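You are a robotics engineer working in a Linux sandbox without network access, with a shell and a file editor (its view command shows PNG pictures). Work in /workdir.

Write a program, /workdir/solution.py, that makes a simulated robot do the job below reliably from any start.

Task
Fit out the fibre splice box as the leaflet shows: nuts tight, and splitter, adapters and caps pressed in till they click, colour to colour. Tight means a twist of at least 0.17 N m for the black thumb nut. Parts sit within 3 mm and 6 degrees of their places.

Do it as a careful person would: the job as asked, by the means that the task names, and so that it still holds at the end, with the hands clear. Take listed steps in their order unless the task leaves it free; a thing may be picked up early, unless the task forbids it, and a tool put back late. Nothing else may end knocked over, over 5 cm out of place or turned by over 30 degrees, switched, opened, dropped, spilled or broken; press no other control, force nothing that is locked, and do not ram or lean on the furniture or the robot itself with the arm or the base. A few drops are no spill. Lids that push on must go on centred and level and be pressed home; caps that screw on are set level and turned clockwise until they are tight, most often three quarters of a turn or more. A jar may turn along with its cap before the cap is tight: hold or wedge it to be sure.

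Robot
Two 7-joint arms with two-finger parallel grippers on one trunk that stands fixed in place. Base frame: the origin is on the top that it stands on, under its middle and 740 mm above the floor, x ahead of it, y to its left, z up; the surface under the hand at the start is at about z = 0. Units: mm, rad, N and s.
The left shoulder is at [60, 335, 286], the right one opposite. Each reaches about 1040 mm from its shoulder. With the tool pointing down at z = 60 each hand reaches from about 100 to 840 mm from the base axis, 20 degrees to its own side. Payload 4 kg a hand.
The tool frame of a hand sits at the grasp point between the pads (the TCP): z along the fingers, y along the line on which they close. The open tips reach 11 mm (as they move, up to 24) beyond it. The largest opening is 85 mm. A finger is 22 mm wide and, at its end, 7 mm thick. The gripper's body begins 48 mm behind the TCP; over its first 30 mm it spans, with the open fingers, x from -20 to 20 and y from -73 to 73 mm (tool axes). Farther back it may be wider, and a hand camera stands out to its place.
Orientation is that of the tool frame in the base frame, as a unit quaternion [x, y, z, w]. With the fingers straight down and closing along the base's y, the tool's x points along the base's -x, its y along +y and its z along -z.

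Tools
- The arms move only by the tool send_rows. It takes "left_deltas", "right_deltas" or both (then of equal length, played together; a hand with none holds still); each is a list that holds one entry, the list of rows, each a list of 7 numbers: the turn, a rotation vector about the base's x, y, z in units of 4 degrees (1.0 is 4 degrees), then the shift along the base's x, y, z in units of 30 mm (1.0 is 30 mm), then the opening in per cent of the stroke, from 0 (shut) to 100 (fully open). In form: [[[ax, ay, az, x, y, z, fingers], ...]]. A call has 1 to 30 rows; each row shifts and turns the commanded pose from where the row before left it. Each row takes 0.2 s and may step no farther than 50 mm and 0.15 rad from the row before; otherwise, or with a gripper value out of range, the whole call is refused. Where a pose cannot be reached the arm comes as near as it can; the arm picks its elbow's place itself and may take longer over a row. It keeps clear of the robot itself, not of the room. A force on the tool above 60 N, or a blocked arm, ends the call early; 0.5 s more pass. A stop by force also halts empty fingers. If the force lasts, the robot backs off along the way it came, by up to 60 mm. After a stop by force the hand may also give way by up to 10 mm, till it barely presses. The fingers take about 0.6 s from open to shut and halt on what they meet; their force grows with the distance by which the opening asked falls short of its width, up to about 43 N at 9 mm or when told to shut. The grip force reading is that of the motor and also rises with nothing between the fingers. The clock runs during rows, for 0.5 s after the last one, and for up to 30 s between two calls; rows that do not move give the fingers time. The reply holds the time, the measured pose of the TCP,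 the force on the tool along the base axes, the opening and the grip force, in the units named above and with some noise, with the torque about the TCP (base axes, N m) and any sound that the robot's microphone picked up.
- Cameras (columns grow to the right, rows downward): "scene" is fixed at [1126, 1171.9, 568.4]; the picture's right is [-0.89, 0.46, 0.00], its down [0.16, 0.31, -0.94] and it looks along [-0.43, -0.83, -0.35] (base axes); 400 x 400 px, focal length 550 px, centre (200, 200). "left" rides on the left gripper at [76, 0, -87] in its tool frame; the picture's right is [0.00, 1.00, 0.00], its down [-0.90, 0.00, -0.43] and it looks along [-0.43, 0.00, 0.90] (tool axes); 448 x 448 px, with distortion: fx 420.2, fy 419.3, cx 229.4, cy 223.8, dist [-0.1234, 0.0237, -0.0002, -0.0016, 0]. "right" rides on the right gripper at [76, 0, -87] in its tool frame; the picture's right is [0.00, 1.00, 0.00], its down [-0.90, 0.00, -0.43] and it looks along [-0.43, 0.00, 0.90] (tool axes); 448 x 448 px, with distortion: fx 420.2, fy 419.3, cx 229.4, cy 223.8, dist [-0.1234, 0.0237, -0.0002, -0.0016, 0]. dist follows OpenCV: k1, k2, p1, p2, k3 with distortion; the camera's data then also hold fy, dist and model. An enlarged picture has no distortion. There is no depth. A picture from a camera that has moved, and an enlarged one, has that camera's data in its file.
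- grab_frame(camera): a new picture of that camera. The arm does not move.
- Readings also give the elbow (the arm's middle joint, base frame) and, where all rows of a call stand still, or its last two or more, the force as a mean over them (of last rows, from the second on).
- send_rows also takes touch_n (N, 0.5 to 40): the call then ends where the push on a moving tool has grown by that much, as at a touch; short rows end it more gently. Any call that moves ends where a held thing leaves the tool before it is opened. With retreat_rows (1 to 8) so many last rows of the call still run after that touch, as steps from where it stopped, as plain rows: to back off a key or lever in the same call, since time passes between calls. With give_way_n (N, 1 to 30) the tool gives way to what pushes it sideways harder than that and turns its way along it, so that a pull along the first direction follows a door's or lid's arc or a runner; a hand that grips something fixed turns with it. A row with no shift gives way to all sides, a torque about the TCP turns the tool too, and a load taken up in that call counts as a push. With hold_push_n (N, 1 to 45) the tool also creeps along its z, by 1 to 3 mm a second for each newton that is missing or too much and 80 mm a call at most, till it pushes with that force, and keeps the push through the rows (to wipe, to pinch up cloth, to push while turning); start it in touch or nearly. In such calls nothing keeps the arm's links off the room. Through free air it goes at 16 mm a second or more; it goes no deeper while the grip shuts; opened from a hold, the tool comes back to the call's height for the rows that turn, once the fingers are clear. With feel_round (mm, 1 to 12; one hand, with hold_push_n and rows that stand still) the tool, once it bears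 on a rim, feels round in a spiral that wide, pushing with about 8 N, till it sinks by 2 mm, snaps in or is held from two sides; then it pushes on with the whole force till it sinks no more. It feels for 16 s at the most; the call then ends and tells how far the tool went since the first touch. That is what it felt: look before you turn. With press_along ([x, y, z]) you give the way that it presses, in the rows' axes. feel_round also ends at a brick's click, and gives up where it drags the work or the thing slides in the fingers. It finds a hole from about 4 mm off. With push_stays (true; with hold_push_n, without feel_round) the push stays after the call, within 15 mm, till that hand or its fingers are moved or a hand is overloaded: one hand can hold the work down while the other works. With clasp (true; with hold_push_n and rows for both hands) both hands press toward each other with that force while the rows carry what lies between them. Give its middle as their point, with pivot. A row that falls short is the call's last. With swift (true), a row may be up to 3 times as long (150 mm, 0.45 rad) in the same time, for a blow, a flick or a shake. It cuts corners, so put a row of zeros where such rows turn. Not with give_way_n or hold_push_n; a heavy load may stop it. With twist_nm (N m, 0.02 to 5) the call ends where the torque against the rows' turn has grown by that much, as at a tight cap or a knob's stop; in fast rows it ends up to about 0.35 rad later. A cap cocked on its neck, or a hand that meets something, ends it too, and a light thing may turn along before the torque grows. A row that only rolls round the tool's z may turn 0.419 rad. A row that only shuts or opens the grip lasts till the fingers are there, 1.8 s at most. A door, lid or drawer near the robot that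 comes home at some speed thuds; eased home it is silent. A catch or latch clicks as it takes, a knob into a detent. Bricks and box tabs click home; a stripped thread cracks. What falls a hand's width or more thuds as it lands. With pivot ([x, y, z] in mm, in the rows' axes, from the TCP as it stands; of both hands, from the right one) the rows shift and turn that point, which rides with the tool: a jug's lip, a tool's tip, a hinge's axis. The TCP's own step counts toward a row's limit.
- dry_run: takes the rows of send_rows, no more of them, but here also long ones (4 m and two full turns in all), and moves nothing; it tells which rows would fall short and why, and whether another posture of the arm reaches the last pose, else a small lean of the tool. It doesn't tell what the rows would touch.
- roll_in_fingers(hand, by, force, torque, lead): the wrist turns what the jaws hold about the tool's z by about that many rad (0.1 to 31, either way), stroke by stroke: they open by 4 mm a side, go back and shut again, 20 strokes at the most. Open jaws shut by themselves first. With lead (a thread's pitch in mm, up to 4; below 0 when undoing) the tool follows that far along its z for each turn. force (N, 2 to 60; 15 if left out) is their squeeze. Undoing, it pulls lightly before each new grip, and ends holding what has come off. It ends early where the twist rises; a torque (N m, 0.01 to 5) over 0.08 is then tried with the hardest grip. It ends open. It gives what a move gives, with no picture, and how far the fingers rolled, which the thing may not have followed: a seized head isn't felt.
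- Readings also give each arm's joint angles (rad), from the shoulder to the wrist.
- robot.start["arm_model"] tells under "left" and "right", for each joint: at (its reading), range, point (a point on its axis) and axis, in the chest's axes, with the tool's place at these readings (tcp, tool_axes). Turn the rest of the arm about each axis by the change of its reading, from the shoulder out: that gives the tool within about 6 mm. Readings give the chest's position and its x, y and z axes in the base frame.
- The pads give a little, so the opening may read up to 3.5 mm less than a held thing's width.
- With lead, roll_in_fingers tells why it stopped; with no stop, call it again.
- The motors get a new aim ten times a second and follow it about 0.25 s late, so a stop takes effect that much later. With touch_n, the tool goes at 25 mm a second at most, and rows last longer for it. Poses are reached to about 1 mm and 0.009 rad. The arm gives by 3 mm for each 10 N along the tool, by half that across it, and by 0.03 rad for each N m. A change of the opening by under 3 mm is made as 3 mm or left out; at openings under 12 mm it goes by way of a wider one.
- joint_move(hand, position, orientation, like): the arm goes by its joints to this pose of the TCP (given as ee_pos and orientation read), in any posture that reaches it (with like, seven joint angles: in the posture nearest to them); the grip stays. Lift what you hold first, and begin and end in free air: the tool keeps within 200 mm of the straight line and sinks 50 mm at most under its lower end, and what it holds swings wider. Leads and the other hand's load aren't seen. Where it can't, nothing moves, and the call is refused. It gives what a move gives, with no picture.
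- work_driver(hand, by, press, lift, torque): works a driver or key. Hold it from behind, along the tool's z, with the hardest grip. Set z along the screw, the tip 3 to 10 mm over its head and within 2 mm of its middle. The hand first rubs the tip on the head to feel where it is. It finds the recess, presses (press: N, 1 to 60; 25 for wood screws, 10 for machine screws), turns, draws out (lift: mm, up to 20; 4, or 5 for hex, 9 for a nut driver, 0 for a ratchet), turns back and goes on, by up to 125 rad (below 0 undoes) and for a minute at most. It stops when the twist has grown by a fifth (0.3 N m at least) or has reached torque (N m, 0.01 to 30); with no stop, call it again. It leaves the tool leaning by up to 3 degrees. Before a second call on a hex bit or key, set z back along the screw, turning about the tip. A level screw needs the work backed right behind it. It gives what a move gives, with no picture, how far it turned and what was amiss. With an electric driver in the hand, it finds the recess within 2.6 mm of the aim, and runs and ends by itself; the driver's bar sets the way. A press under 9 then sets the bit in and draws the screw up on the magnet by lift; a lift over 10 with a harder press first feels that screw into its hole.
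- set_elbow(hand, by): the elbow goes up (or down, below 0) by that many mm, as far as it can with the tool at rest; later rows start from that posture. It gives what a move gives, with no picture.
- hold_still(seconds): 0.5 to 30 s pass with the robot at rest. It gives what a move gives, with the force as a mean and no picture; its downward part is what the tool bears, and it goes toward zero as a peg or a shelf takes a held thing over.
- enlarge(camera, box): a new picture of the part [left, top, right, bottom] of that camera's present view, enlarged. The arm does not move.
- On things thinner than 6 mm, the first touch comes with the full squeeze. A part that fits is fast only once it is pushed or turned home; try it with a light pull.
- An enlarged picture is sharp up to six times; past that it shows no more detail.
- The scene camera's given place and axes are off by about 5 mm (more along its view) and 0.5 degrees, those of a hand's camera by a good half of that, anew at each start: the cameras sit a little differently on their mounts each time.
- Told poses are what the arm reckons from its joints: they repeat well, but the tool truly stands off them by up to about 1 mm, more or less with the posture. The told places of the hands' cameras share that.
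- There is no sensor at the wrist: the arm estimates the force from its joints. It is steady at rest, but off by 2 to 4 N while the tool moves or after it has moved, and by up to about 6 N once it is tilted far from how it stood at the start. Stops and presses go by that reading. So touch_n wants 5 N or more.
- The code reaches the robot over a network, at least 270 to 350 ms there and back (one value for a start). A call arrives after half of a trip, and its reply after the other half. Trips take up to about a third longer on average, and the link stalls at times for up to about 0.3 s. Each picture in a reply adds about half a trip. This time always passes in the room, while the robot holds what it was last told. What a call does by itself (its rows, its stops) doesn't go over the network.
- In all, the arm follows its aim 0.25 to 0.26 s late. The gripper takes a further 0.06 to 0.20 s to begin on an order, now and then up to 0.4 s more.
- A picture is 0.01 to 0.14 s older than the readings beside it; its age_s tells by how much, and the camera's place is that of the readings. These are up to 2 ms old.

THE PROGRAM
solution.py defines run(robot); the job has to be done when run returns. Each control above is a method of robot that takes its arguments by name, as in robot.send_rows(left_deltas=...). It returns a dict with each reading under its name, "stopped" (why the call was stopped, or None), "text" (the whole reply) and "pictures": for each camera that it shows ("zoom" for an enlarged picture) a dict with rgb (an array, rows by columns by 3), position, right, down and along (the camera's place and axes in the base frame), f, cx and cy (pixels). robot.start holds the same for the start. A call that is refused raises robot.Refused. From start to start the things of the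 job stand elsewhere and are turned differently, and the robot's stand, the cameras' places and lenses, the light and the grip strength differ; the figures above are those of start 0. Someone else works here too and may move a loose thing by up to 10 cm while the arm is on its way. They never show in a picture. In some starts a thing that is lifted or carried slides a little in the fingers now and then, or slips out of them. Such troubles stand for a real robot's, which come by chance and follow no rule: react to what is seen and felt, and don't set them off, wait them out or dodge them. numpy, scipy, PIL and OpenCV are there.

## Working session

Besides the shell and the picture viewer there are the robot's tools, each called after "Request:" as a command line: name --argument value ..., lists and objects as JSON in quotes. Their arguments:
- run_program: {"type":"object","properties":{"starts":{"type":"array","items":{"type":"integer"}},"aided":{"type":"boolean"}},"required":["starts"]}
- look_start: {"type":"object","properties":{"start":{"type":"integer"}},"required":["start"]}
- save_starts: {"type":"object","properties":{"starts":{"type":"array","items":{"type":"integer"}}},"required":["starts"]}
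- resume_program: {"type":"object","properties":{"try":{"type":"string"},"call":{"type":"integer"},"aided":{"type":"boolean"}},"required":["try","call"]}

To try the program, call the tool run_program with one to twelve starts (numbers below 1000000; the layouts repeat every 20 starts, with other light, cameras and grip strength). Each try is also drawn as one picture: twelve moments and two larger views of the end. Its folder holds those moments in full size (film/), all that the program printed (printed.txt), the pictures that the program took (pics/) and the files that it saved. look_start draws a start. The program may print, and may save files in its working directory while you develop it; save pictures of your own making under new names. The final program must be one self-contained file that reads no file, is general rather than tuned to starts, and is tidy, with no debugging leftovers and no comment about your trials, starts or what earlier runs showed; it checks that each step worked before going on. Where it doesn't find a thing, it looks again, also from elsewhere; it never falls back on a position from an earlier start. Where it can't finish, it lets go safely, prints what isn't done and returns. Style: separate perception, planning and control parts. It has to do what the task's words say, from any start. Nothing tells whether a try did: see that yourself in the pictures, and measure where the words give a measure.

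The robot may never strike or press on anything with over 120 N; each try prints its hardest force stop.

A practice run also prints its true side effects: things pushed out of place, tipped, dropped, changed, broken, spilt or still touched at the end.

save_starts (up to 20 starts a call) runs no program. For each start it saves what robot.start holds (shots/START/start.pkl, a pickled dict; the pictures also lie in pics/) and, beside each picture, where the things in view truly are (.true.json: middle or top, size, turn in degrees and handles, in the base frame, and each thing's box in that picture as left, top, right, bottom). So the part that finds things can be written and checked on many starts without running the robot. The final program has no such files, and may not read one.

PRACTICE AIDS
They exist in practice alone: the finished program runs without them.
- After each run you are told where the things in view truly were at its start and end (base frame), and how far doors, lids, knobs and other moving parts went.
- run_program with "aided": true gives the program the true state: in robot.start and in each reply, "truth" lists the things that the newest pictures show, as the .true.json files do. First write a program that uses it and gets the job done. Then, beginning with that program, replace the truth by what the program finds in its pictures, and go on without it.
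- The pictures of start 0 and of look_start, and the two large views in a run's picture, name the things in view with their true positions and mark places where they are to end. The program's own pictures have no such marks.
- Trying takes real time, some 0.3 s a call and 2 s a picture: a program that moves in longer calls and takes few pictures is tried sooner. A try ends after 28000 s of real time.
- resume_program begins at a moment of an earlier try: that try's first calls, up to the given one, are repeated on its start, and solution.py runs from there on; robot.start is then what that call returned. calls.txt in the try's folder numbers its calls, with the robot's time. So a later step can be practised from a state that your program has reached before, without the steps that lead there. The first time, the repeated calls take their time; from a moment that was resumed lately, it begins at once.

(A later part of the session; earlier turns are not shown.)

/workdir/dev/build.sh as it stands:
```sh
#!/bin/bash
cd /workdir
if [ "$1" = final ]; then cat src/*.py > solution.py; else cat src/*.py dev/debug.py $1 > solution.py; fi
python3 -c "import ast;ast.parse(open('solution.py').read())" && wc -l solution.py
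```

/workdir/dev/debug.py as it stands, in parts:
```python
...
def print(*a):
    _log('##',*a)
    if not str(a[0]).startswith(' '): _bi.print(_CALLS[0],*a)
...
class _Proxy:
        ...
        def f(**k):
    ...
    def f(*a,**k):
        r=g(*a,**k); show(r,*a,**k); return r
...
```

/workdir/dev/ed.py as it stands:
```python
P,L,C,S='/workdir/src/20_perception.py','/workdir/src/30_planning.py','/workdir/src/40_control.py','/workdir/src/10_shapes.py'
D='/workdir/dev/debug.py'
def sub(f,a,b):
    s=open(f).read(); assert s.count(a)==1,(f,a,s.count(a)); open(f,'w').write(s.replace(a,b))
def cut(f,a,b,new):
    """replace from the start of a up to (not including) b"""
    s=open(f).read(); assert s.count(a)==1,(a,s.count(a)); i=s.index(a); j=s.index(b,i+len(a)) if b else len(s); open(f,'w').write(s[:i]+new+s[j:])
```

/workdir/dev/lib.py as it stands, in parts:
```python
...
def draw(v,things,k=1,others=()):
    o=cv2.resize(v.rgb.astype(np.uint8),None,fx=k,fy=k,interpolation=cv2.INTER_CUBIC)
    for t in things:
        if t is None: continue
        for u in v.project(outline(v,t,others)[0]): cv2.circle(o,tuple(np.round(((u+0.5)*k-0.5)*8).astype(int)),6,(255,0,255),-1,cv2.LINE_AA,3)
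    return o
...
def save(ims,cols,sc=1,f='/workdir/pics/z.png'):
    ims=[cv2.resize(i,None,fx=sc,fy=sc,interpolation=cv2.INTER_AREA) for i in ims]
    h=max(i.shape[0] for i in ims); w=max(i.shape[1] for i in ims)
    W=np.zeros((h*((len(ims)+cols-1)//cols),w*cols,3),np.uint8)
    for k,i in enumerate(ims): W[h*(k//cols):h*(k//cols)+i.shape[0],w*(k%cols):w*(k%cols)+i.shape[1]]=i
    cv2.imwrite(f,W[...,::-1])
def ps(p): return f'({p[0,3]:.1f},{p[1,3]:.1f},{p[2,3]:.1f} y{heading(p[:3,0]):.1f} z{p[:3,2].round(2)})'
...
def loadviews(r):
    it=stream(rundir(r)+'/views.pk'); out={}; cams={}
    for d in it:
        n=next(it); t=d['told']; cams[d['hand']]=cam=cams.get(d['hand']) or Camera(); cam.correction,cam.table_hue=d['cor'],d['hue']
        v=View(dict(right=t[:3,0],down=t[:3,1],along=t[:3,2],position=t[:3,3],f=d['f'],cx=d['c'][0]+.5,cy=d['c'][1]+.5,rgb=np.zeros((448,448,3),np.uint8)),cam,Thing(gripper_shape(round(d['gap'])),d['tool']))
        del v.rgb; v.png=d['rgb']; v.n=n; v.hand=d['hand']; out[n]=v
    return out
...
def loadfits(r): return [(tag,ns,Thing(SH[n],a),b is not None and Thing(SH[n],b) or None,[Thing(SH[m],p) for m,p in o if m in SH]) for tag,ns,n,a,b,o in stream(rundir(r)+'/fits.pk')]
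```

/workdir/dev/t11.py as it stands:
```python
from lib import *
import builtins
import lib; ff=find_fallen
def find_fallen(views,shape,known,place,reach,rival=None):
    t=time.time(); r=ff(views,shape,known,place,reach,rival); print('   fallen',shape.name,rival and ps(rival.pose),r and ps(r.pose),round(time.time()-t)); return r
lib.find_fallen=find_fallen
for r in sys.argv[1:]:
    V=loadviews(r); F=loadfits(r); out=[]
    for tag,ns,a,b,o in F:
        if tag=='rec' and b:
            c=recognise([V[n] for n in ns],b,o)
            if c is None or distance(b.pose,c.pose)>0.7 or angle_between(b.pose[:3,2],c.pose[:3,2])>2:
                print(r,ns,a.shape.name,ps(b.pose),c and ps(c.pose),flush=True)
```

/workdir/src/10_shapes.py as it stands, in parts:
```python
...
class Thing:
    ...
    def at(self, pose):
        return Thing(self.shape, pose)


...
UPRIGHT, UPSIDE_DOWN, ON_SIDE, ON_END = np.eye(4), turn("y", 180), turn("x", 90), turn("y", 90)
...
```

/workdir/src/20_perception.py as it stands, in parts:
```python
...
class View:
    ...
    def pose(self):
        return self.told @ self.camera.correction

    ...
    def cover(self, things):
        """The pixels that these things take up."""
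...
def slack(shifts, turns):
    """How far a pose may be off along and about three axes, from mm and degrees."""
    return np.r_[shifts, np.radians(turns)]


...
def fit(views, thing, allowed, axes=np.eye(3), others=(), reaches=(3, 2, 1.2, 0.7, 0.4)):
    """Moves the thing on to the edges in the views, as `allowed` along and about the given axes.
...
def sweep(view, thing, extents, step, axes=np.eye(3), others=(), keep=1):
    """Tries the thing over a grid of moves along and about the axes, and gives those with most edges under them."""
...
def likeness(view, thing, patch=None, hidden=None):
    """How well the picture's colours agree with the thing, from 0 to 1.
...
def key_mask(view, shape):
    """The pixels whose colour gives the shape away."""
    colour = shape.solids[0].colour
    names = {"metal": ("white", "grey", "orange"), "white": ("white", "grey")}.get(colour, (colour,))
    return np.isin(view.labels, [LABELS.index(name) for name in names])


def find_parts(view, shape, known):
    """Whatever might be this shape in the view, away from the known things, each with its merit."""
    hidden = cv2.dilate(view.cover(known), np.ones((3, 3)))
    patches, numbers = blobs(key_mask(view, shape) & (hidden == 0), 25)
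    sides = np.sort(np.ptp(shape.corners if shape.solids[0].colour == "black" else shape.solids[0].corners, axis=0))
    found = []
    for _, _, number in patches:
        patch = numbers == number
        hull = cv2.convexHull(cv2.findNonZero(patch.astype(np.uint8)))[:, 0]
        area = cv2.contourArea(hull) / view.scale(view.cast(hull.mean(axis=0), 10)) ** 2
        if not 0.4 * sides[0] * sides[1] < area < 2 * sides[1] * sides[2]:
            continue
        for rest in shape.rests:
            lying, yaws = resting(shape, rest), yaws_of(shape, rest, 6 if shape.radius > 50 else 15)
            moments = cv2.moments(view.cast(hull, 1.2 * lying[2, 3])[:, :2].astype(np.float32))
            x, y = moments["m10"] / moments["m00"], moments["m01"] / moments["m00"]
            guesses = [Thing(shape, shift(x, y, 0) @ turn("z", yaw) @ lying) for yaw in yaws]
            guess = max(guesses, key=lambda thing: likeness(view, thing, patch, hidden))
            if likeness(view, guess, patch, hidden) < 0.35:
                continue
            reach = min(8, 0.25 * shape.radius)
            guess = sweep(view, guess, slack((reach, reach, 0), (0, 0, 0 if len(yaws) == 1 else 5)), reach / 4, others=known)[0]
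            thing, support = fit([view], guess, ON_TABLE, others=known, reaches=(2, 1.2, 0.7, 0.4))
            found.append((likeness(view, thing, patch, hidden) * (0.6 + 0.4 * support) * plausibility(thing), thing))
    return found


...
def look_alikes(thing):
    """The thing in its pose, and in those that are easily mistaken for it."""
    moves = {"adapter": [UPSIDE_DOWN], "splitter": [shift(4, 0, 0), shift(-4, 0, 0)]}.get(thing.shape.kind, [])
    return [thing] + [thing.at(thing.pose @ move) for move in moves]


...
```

```bash
cd /workdir/dev && time python3 t4.py
```

```text
cassette 0 [0. 0. 1.] ['l56!', 'l56!', 'r56!', 'r56!']
cassette 1 [-0.  0. -1.] ['l56H56!', 'l56H56!', 'r56H56!', 'r56H56!']
cover 0 [0. 0. 1.] ['l12!', 'l12!', 'r12!', 'r12!']
nut 0 [0. 0. 1.] ['l24!', 'l24!', 'r24!', 'r24!']
nut 1 [0. 1. 0.] ['l24H24!', 'l24H24!', 'r24H24!', 'r24H24!']
drum 0 [0. 0. 1.] ['l44!', 'l44!', 'r44!', 'r44!']
drum 1 [0. 1. 0.] ['l44H44!', 'l44H44!', 'r44H44!', 'r44H44!']
splitter 0 [0. 1. 0.] ['l20H60!', 'l20H60!', 'r20H60!', 'r20H60!']
splitter 1 [0. 0. 1.] ['l60!', 'l60!', 'r60!', 'r60!']
splitter 2 [-0.  0. -1.] ['l14H60!', 'l14H60!', 'r14H60!', 'r14H60!']
grommet 0 [0. 0. 1.] ['l15!', 'l15!', 'r15!', 'r15!']
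grommet 1 [-1.  0.  0.] ['l24H15!', 'l24H15!', 'r24H15!', 'r24H15!']
grommet 2 [0. 1. 0.] ['l15H15!', 'l15H15!', 'r15H15!', 'r15H15!']
adapter 0 [0. 1. 0.] ['l24H14!', 'l24H14!', 'r24H14!', 'r24H14!']
adapter 1 [0. 0. 1.] ['l14!', 'l14!', 'r14!', 'r14!']
adapter 2 [-0.  0. -1.] ['l16H14!', 'l16H14!', 'r16H14!', 'r16H14!']
cap 0 [0. 0. 1.] ['l21!', 'l21!', 'r21!', 'r21!']
cap 1 [0. 1. 0.] ['l21H21!', 'l21H21!', 'r21H21!', 'r21H21!']
real	0m18.884s
user	0m19.682s
sys	0m0.078s
```

```bash
cd /workdir/dev && cat > t13.py <<'EOF'
from lib import *
r='020_start58'; V=loadviews(r); F=loadfits(r)
tag,ns,a,b,o=[f for f in F if f[1]==[519,522]][0]; views=[V[n] for n in ns]; shape=a.shape
S=[p for v in views for p in find_parts(v,shape,o)]
for m,s in sorted(S,key=lambda p:-p[0]):
    print(round(m,2),ps(s.pose))
    for g in look_alikes(s):
        t,su=fit(views,g,slack((10,10,0.7),(0.3,0.3,20)),others=o,reaches=(2,1.2,0.7,0.4,0.25))
        print('    ',ps(t.pose),round(su,2),np.mean([likeness(v,t,key_mask(v,shape)&(v.cover(o)==0)) for v in views]).round(2))
t,su=fit(views,b.at(b.pose@UPSIDE_DOWN),slack((10,10,0.7),(0.3,0.3,20)),others=o,reaches=(2,1.2,0.7,0.4,0.25)); print(ps(t.pose),su)
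save([draw(v,[x]) for x in (b,t) for v in views],2)
EOF
python3 t13.py
```

```text
0.57 (453.2,-300.4,12.2 y-104.3 z[-0.97  0.25  0.  ])
     (453.0,-300.4,12.3 y-99.9 z[-0.99  0.17 -0.  ]) 0.28 0.71
     (453.5,-300.2,12.3 y75.4 z[ 0.97 -0.25  0.  ]) 0.26 0.67
0.48 (453.0,-299.8,12.3 y-77.9 z[-0.98 -0.21 -0.  ])
     (453.1,-299.8,12.5 y-77.9 z[-0.98 -0.21  0.  ]) 0.27 0.69
     (453.0,-300.1,12.5 y97.1 z[0.99 0.12 0.  ]) 0.32 0.72
(451.9,-300.1,11.5 y-90.1 z[-1.  0. -0.]) 0.8703703703703703
```

View /workdir/pics/z.png

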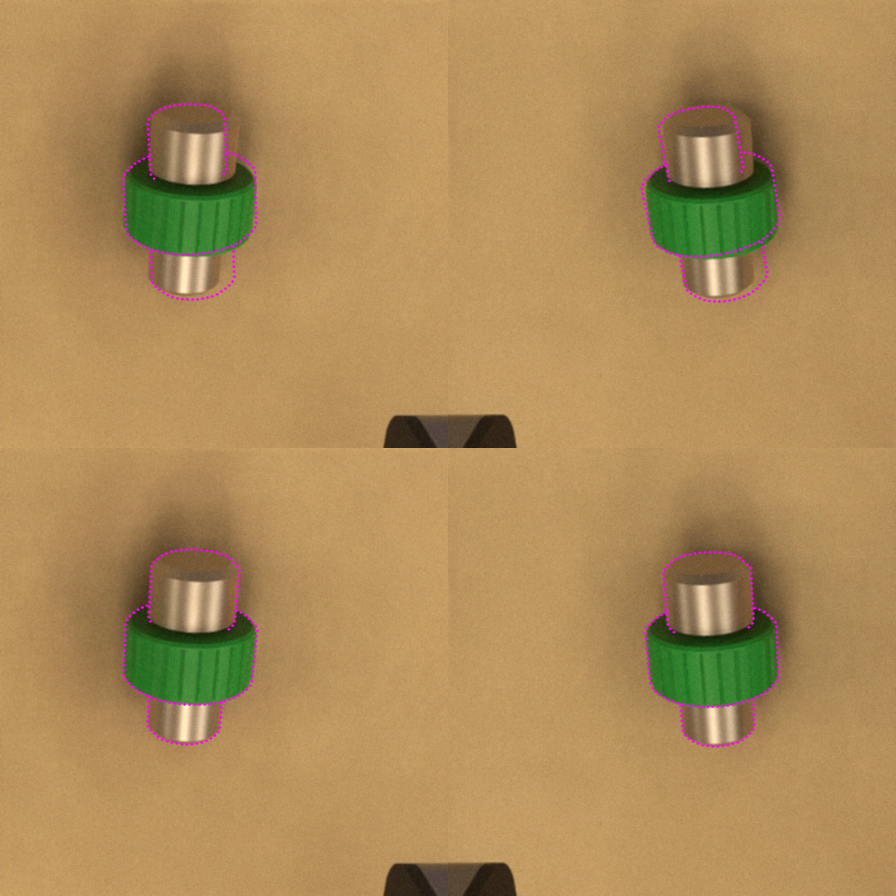

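```bash
cd /workdir/dev && python3 - <<'EOF'
from ed import *
sub(P,"""            guess = sweep(view, guess, slack((reach, reach, 0), (0, 0, 0 if len(yaws) == 1 else 5)), reach / 4, others=known)[0]
""","""            guess = sweep(view, guess, (reach, reach, 0, 0, 0, (len(yaws) > 1) * reach / shape.radius), reach / 4, others=known)[0]
""")
EOF
python3 t13.py; cat t2.py; (time python3 t11.py 020_start58 020_start40 020_start44 020_start49 020_start50 020_start53 > /tmp/a.txt 2>&1) 2>&1 | grep real & python3 t11.py 020_start54 020_start56 020_start57 020_start59 020_start42 020_start45 > /tmp/b.txt 2>&1; wait; cat /tmp/a.txt /tmp/b.txt | cut -c1-200
```

```text
0.72 (452.1,-300.2,12.0 y-90.2 z[-1.  0. -0.])
     (451.9,-300.1,11.5 y-90.1 z[-1.  0. -0.]) 0.87 0.77
     (451.9,-300.1,11.5 y89.7 z[ 1. -0. -0.]) 0.49 0.76
0.72 (452.3,-300.0,12.1 y-90.0 z[-1.  0. -0.])
     (451.9,-300.1,11.5 y-90.1 z[-1.  0. -0.]) 0.87 0.77
     (451.9,-300.1,11.5 y89.8 z[ 1. -0. -0.]) 0.49 0.76
(451.9,-300.1,11.5 y-90.1 z[-1.  0. -0.]) 0.8703703703703703
from lib import *
import os
ALL=[*CASSETTES.values(),COVER,NUT,NUT,DRUM,SPLITTER,GROMMET,GROMMET,*ADAPTERS.values(),*CAPS.values()]
def tname(n): return n.replace('splice ','').replace('bulkhead ','').replace('sealing ','').replace('cable ','').replace('slack fibre ','').replace('cassette cover','cover')
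def setup(s):
    d=pickle.load(open(glob.glob(f'../runs/0*_start{s}/views.pkl')[-1] if 0 else f'../runs/009_start{s}/views.pkl','rb')); cams={h:Camera() for h in HANDS}
    vs=[mkview(c,h,cams[h]) for h,t,c in d]; sv=[v for v,x in zip(vs,d) if x[1]=='survey']
    f=f'/tmp/setup{s}.pkl'
    if not os.path.exists(f):
        box=find_box(sv)
        for h in HANDS: b=learn_camera(cams[h],[v for v,x in zip(vs,d) if x[0]==h and x[1]=='cal'],box)
        tm=TableMap(sv); board=find_board(tm,b); rack=find_rack(tm,sv,b,board)
        pickle.dump(([(cams[h].correction,cams[h].table_hue) for h in HANDS],b.pose,board.pose,rack.pose),open(f,'wb'))
    c,b,board,rack=pickle.load(open(f,'rb'))
    for h,x in zip(HANDS,c): cams[h].correction,cams[h].table_hue=x
    return sv,TableMap(sv),[Thing(BOX,b),Thing(BOARD,board),Thing(RACK,rack)]
if __name__=='__main__':
  ims=[]
  for s in map(int,sys.argv[1:]):
    sv,tm,known=setup(s); t0=time.time(); st=take_stock(sv,tm,ALL,known); o=[]
    pickle.dump([(t.shape.name,t.pose) for t in st+known],open(f'/tmp/stock{s}.pkl','wb'))
    for t in st:
        tr=[x for x in truth(s) if tname(x['name'])==t.shape.name]
        e=min([np.linalg.norm(np.array(x['centre'][:2])-t.pose[:2,3]) for x in tr]) if tr else -1
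        rest=int(np.argmax([r[2,:3]@t.pose[2,:3] for r in t.shape.rests]))
        if e>2.5 or rest: o.append(f"{t.shape.name} e{e:.1f} r{rest}")
        if t.shape in (SPLITTER,):
            v=min(sv,key=lambda v:np.linalg.norm(v.project(t.pose[:3,3])-(224,170))); u=np.clip(v.project(t.pose[:3,3]).astype(int)-40,0,367); w=np.s_[u[1]*2:u[1]*2+160,u[0]*2:u[0]*2+160]
            ims+=[draw(v,st,2)[w],cv2.resize(PAL[v.labels],None,fx=2,fy=2,interpolation=0)[w]]
    print(s,len(st),round(time.time()-t0),'missing',[x.name for x in set(ALL) if ALL.count(x)>sum(t.shape is x for t in st)],o)
  save(ims,6)
real	2m23.448s
   fallen blue cassette (541.2,-331.5,5.5 y91.7 z[-0. -0.  1.]) (541.2,-331.5,5.5 y91.7 z[-0. -0.  1.]) 1
   fallen orange cassette (441.3,-355.9,5.7 y95.9 z[ 0. -0.  1.]) (441.3,-355.9,5.7 y95.9 z[ 0. -0.  1.]) 1
   fallen green cassette (621.3,-348.2,5.5 y90.8 z[-0. -0.  1.]) (621.3,-348.2,5.5 y90.8 z[-0. -0.  1.]) 1
   fallen splitter (655.0,48.4,6.3 y58.8 z[ 0.86 -0.52 -0.  ]) (655.0,48.4,6.3 y58.8 z[ 0.86 -0.52 -0.  ]) 2
020_start58 [519, 522] green adapter (452.8,-300.1,12.2 y96.0 z[ 0.99  0.11 -0.  ]) (451.9,-300.1,11.5 y-90.1 z[-1.  0. -0.])
   fallen green adapter (556.3,-302.4,12.0 y-179.3 z[-0.01  1.    0.  ]) (556.3,-302.4,12.0 y-179.3 z[-0.01  1.    0.  ]) 3
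   fallen red adapter (470.0,222.5,11.6 y-0.4 z[-0.01 -1.   -0.  ]) (470.0,222.5,11.6 y-0.4 z[-0.01 -1.   -0.  ]) 8
020_start58 [863, 866] yellow cap (614.0,181.3,8.5 y-6.9 z[ 0. -0.  1.]) (614.1,181.1,7.5 y-6.7 z[ 0. -0.  1.])
   fallen blue cassette (516.1,-300.9,5.8 y111.5 z[ 0. -0.  1.]) (516.1,-300.9,5.8 y111.5 z[ 0. -0.  1.]) 1
   fallen orange cassette (343.1,-121.2,5.8 y98.9 z[-0.  0.  1.]) (343.1,-121.2,5.8 y98.9 z[-0.  0.  1.]) 1
   fallen green cassette (625.6,-324.3,6.0 y85.6 z[ 0. -0.  1.]) (625.6,-324.3,6.0 y85.6 z[ 0. -0.  1.]) 1
   fallen splitter (448.1,-185.5,6.9 y-169.5 z[-0.18  0.98  0.  ]) (448.1,-185.5,7.0 y-169.5 z[-0.18  0.98  0.  ]) 3
   fallen green adapter (684.3,60.0,11.6 y-69.0 z[-0.93 -0.36 -0.  ]) (684.3,60.0,11.6 y-69.0 z[-0.93 -0.36 -0.  ]) 3
   fallen red adapter (627.5,74.0,12.0 y164.9 z[ 0.26  0.97 -0.  ]) (627.5,74.0,12.0 y164.9 z[ 0.26  0.97 -0.  ]) 3
   fallen splitter (660.0,87.2,6.4 y-127.7 z[-0.79  0.61 -0.  ]) (659.9,87.2,6.4 y-127.7 z[-0.79  0.61 -0.  ]) 2
020_start44 [264, 267] splitter (662.2,90.1,6.5 y-127.6 z[-0.79  0.61 -0.  ]) (659.9,87.2,6.4 y-127.7 z[-0.79  0.61 -0.  ])
   fallen blue cassette (540.9,-222.2,5.6 y82.0 z[-0. -0.  1.]) (540.9,-222.2,5.6 y82.0 z[-0. -0.  1.]) 1
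   fallen orange cassette (446.9,-231.9,5.7 y98.6 z[ 0. -0.  1.]) (446.9,-231.9,5.7 y98.6 z[ 0. -0.  1.]) 1
   fallen green cassette (631.9,-232.8,5.2 y90.7 z[-0. -0.  1.]) (631.9,-232.8,5.2 y90.7 z[-0. -0.  1.]) 1
   fallen blue adapter (373.0,40.5,12.3 y0.5 z[ 0.01 -1.   -0.  ]) (373.0,40.5,12.3 y0.5 z[ 0.01 -1.   -0.  ]) 6
   fallen green adapter (584.0,253.7,11.3 y64.9 z[ 0.91 -0.42  0.  ]) (584.0,253.7,11.3 y64.9 z[ 0.91 -0.42  0.  ]) 2
   fallen blue cassette (555.4,-201.7,5.6 y84.6 z[ 0. -0.  1.]) (555.4,-201.7,5.6 y84.6 z[ 0. -0.  1.]) 1
   fallen green cassette (644.6,-213.1,5.5 y88.4 z[-0. -0.  1.]) (644.6,-213.1,5.5 y88.4 z[-0. -0.  1.]) 1
   fallen splitter (663.1,292.4,5.9 y-58.4 z[-0.85 -0.52  0.  ]) (663.1,292.4,5.9 y-58.4 z[-0.85 -0.52  0.  ]) 2
   fallen blue cassette (546.3,-275.0,5.7 y90.0 z[-0. -0.  1.]) (546.3,-275.0,5.7 y90.0 z[-0. -0.  1.]) 1
   fallen orange cassette (425.6,-296.5,5.9 y94.8 z[ 0. -0.  1.]) (425.6,-296.5,5.9 y94.8 z[ 0. -0.  1.]) 1
   fallen green cassette (627.9,-317.4,5.6 y84.7 z[-0. -0.  1.]) (627.9,-317.4,5.6 y84.7 z[-0. -0.  1.]) 1
   fallen splitter (649.5,262.9,6.1 y-129.0 z[-0.78  0.63 -0.  ]) (649.5,262.9,6.0 y-129.0 z[-0.78  0.63 -0.  ]) 2
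   fallen green adapter (649.7,127.1,11.8 y-61.3 z[-0.88 -0.48 -0.  ]) (649.7,127.2,11.7 y-61.3 z[-0.88 -0.48 -0.  ]) 3
   fallen blue cassette (546.3,-257.6,5.6 y87.0 z[ 0. -0.  1.]) (546.3,-257.6,5.6 y87.0 z[ 0. -0.  1.]) 1
   fallen orange cassette (432.0,-271.0,5.6 y73.8 z[-0. -0.  1.]) (432.0,-271.0,5.6 y73.8 z[-0. -0.  1.]) 1
   fallen cover (284.0,-344.7,1.7 y105.0 z[ 0. -0.  1.]) (284.0,-344.7,1.7 y105.0 z[ 0. -0.  1.]) 0
   fallen splitter (654.4,239.7,6.2 y-75.8 z[-0.97 -0.24  0.  ]) (654.4,239.7,6.2 y-75.8 z[-0.97 -0.24  0.  ]) 3
   fallen grommet (491.0,-160.0,12.9 y91.2 z[1.   0.02 0.  ]) (494.1,-159.5,18.2 y91.8 z[-0. -0.  1.]) 1
020_start56 [471, 474] grommet (490.8,-160.4,12.5 y92.9 z[1.   0.05 0.  ]) (494.1,-159.5,18.2 y91.8 z[-0. -0.  1.])
   fallen grommet (493.4,-159.2,12.4 y-86.2 z[-1.   -0.07  0.  ]) (493.9,-159.5,20.4 y91.8 z[-0. -0.  1.]) 1
020_start56 [497, 500] grommet (493.4,-159.2,12.4 y-86.3 z[-1.   -0.07  0.  ]) (493.9,-159.5,20.4 y91.8 z[-0. -0.  1.])
   fallen green cassette (656.0,-314.9,5.9 y84.7 z[-0. -0.  1.]) (656.0,-314.9,5.9 y84.7 z[-0. -0.  1.]) 1
020_start57 [271, 274] splitter (590.4,279.8,6.2 y117.8 z[ 0.88  0.47 -0.  ]) (592.2,276.4,6.2 y117.8 z[ 0.88  0.47 -0.  ])
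   fallen splitter (550.2,274.1,6.0 y89.2 z[ 1.   -0.01  0.  ]) (550.2,274.1,5.9 y89.2 z[ 1.   -0.01  0.  ]) 2
   fallen blue cassette (271.8,-300.9,6.1 y41.1 z[-0. -0.  1.]) (271.8,-300.9,6.1 y41.1 z[-0. -0.  1.]) 1
   fallen green cassette (307.3,-393.0,5.8 y56.2 z[-0. -0.  1.]) (307.3,-393.0,5.8 y56.2 z[-0. -0.  1.]) 1
   fallen splitter (703.7,-24.0,6.4 y-166.4 z[-0.23  0.97 -0.  ]) (703.7,-24.0,6.4 y-166.4 z[-0.23  0.97 -0.  ]) 2
020_start59 [276, 279] splitter (703.2,-24.9,6.7 y-166.4 z[-0.24  0.97  0.  ]) (703.7,-24.0,6.4 y-166.4 z[-0.23  0.97 -0.  ])
   fallen blue cassette (265.1,-302.2,5.5 y43.0 z[-0. -0.  1.]) (265.1,-302.2,5.5 y43.0 z[-0. -0.  1.]) 1
   fallen green cassette (338.8,-368.4,5.7 y47.8 z[-0. -0.  1.]) (338.8,-368.4,5.7 y47.8 z[-0. -0.  1.]) 1
   fallen blue cassette (549.1,-208.7,6.2 y86.5 z[ 0. -0.  1.]) (549.1,-208.7,6.2 y86.5 z[ 0. -0.  1.]) 1
   fallen orange cassette (428.1,-162.6,5.5 y87.9 z[ 0. -0.  1.]) (428.1,-162.6,5.5 y87.9 z[ 0. -0.  1.]) 1
   fallen green cassette (643.9,-210.1,5.9 y75.8 z[-0. -0.  1.]) (643.9,-210.1,5.9 y75.8 z[-0. -0.  1.]) 1
   fallen cover (352.5,-74.4,0.8 y89.3 z[-0. -0.  1.]) (352.5,-74.4,0.8 y89.3 z[-0. -0.  1.]) 0
```

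```bash
cd /workdir && rm -rf dev/src_021 && cp -r src dev/src_021 && dev/build.sh && df -h /workdir | tail -1 && du -sh runs
```

```text
1972 solution.py
/dev/vda        252G  2.5G   79G   4% /
1.1G	runs
```

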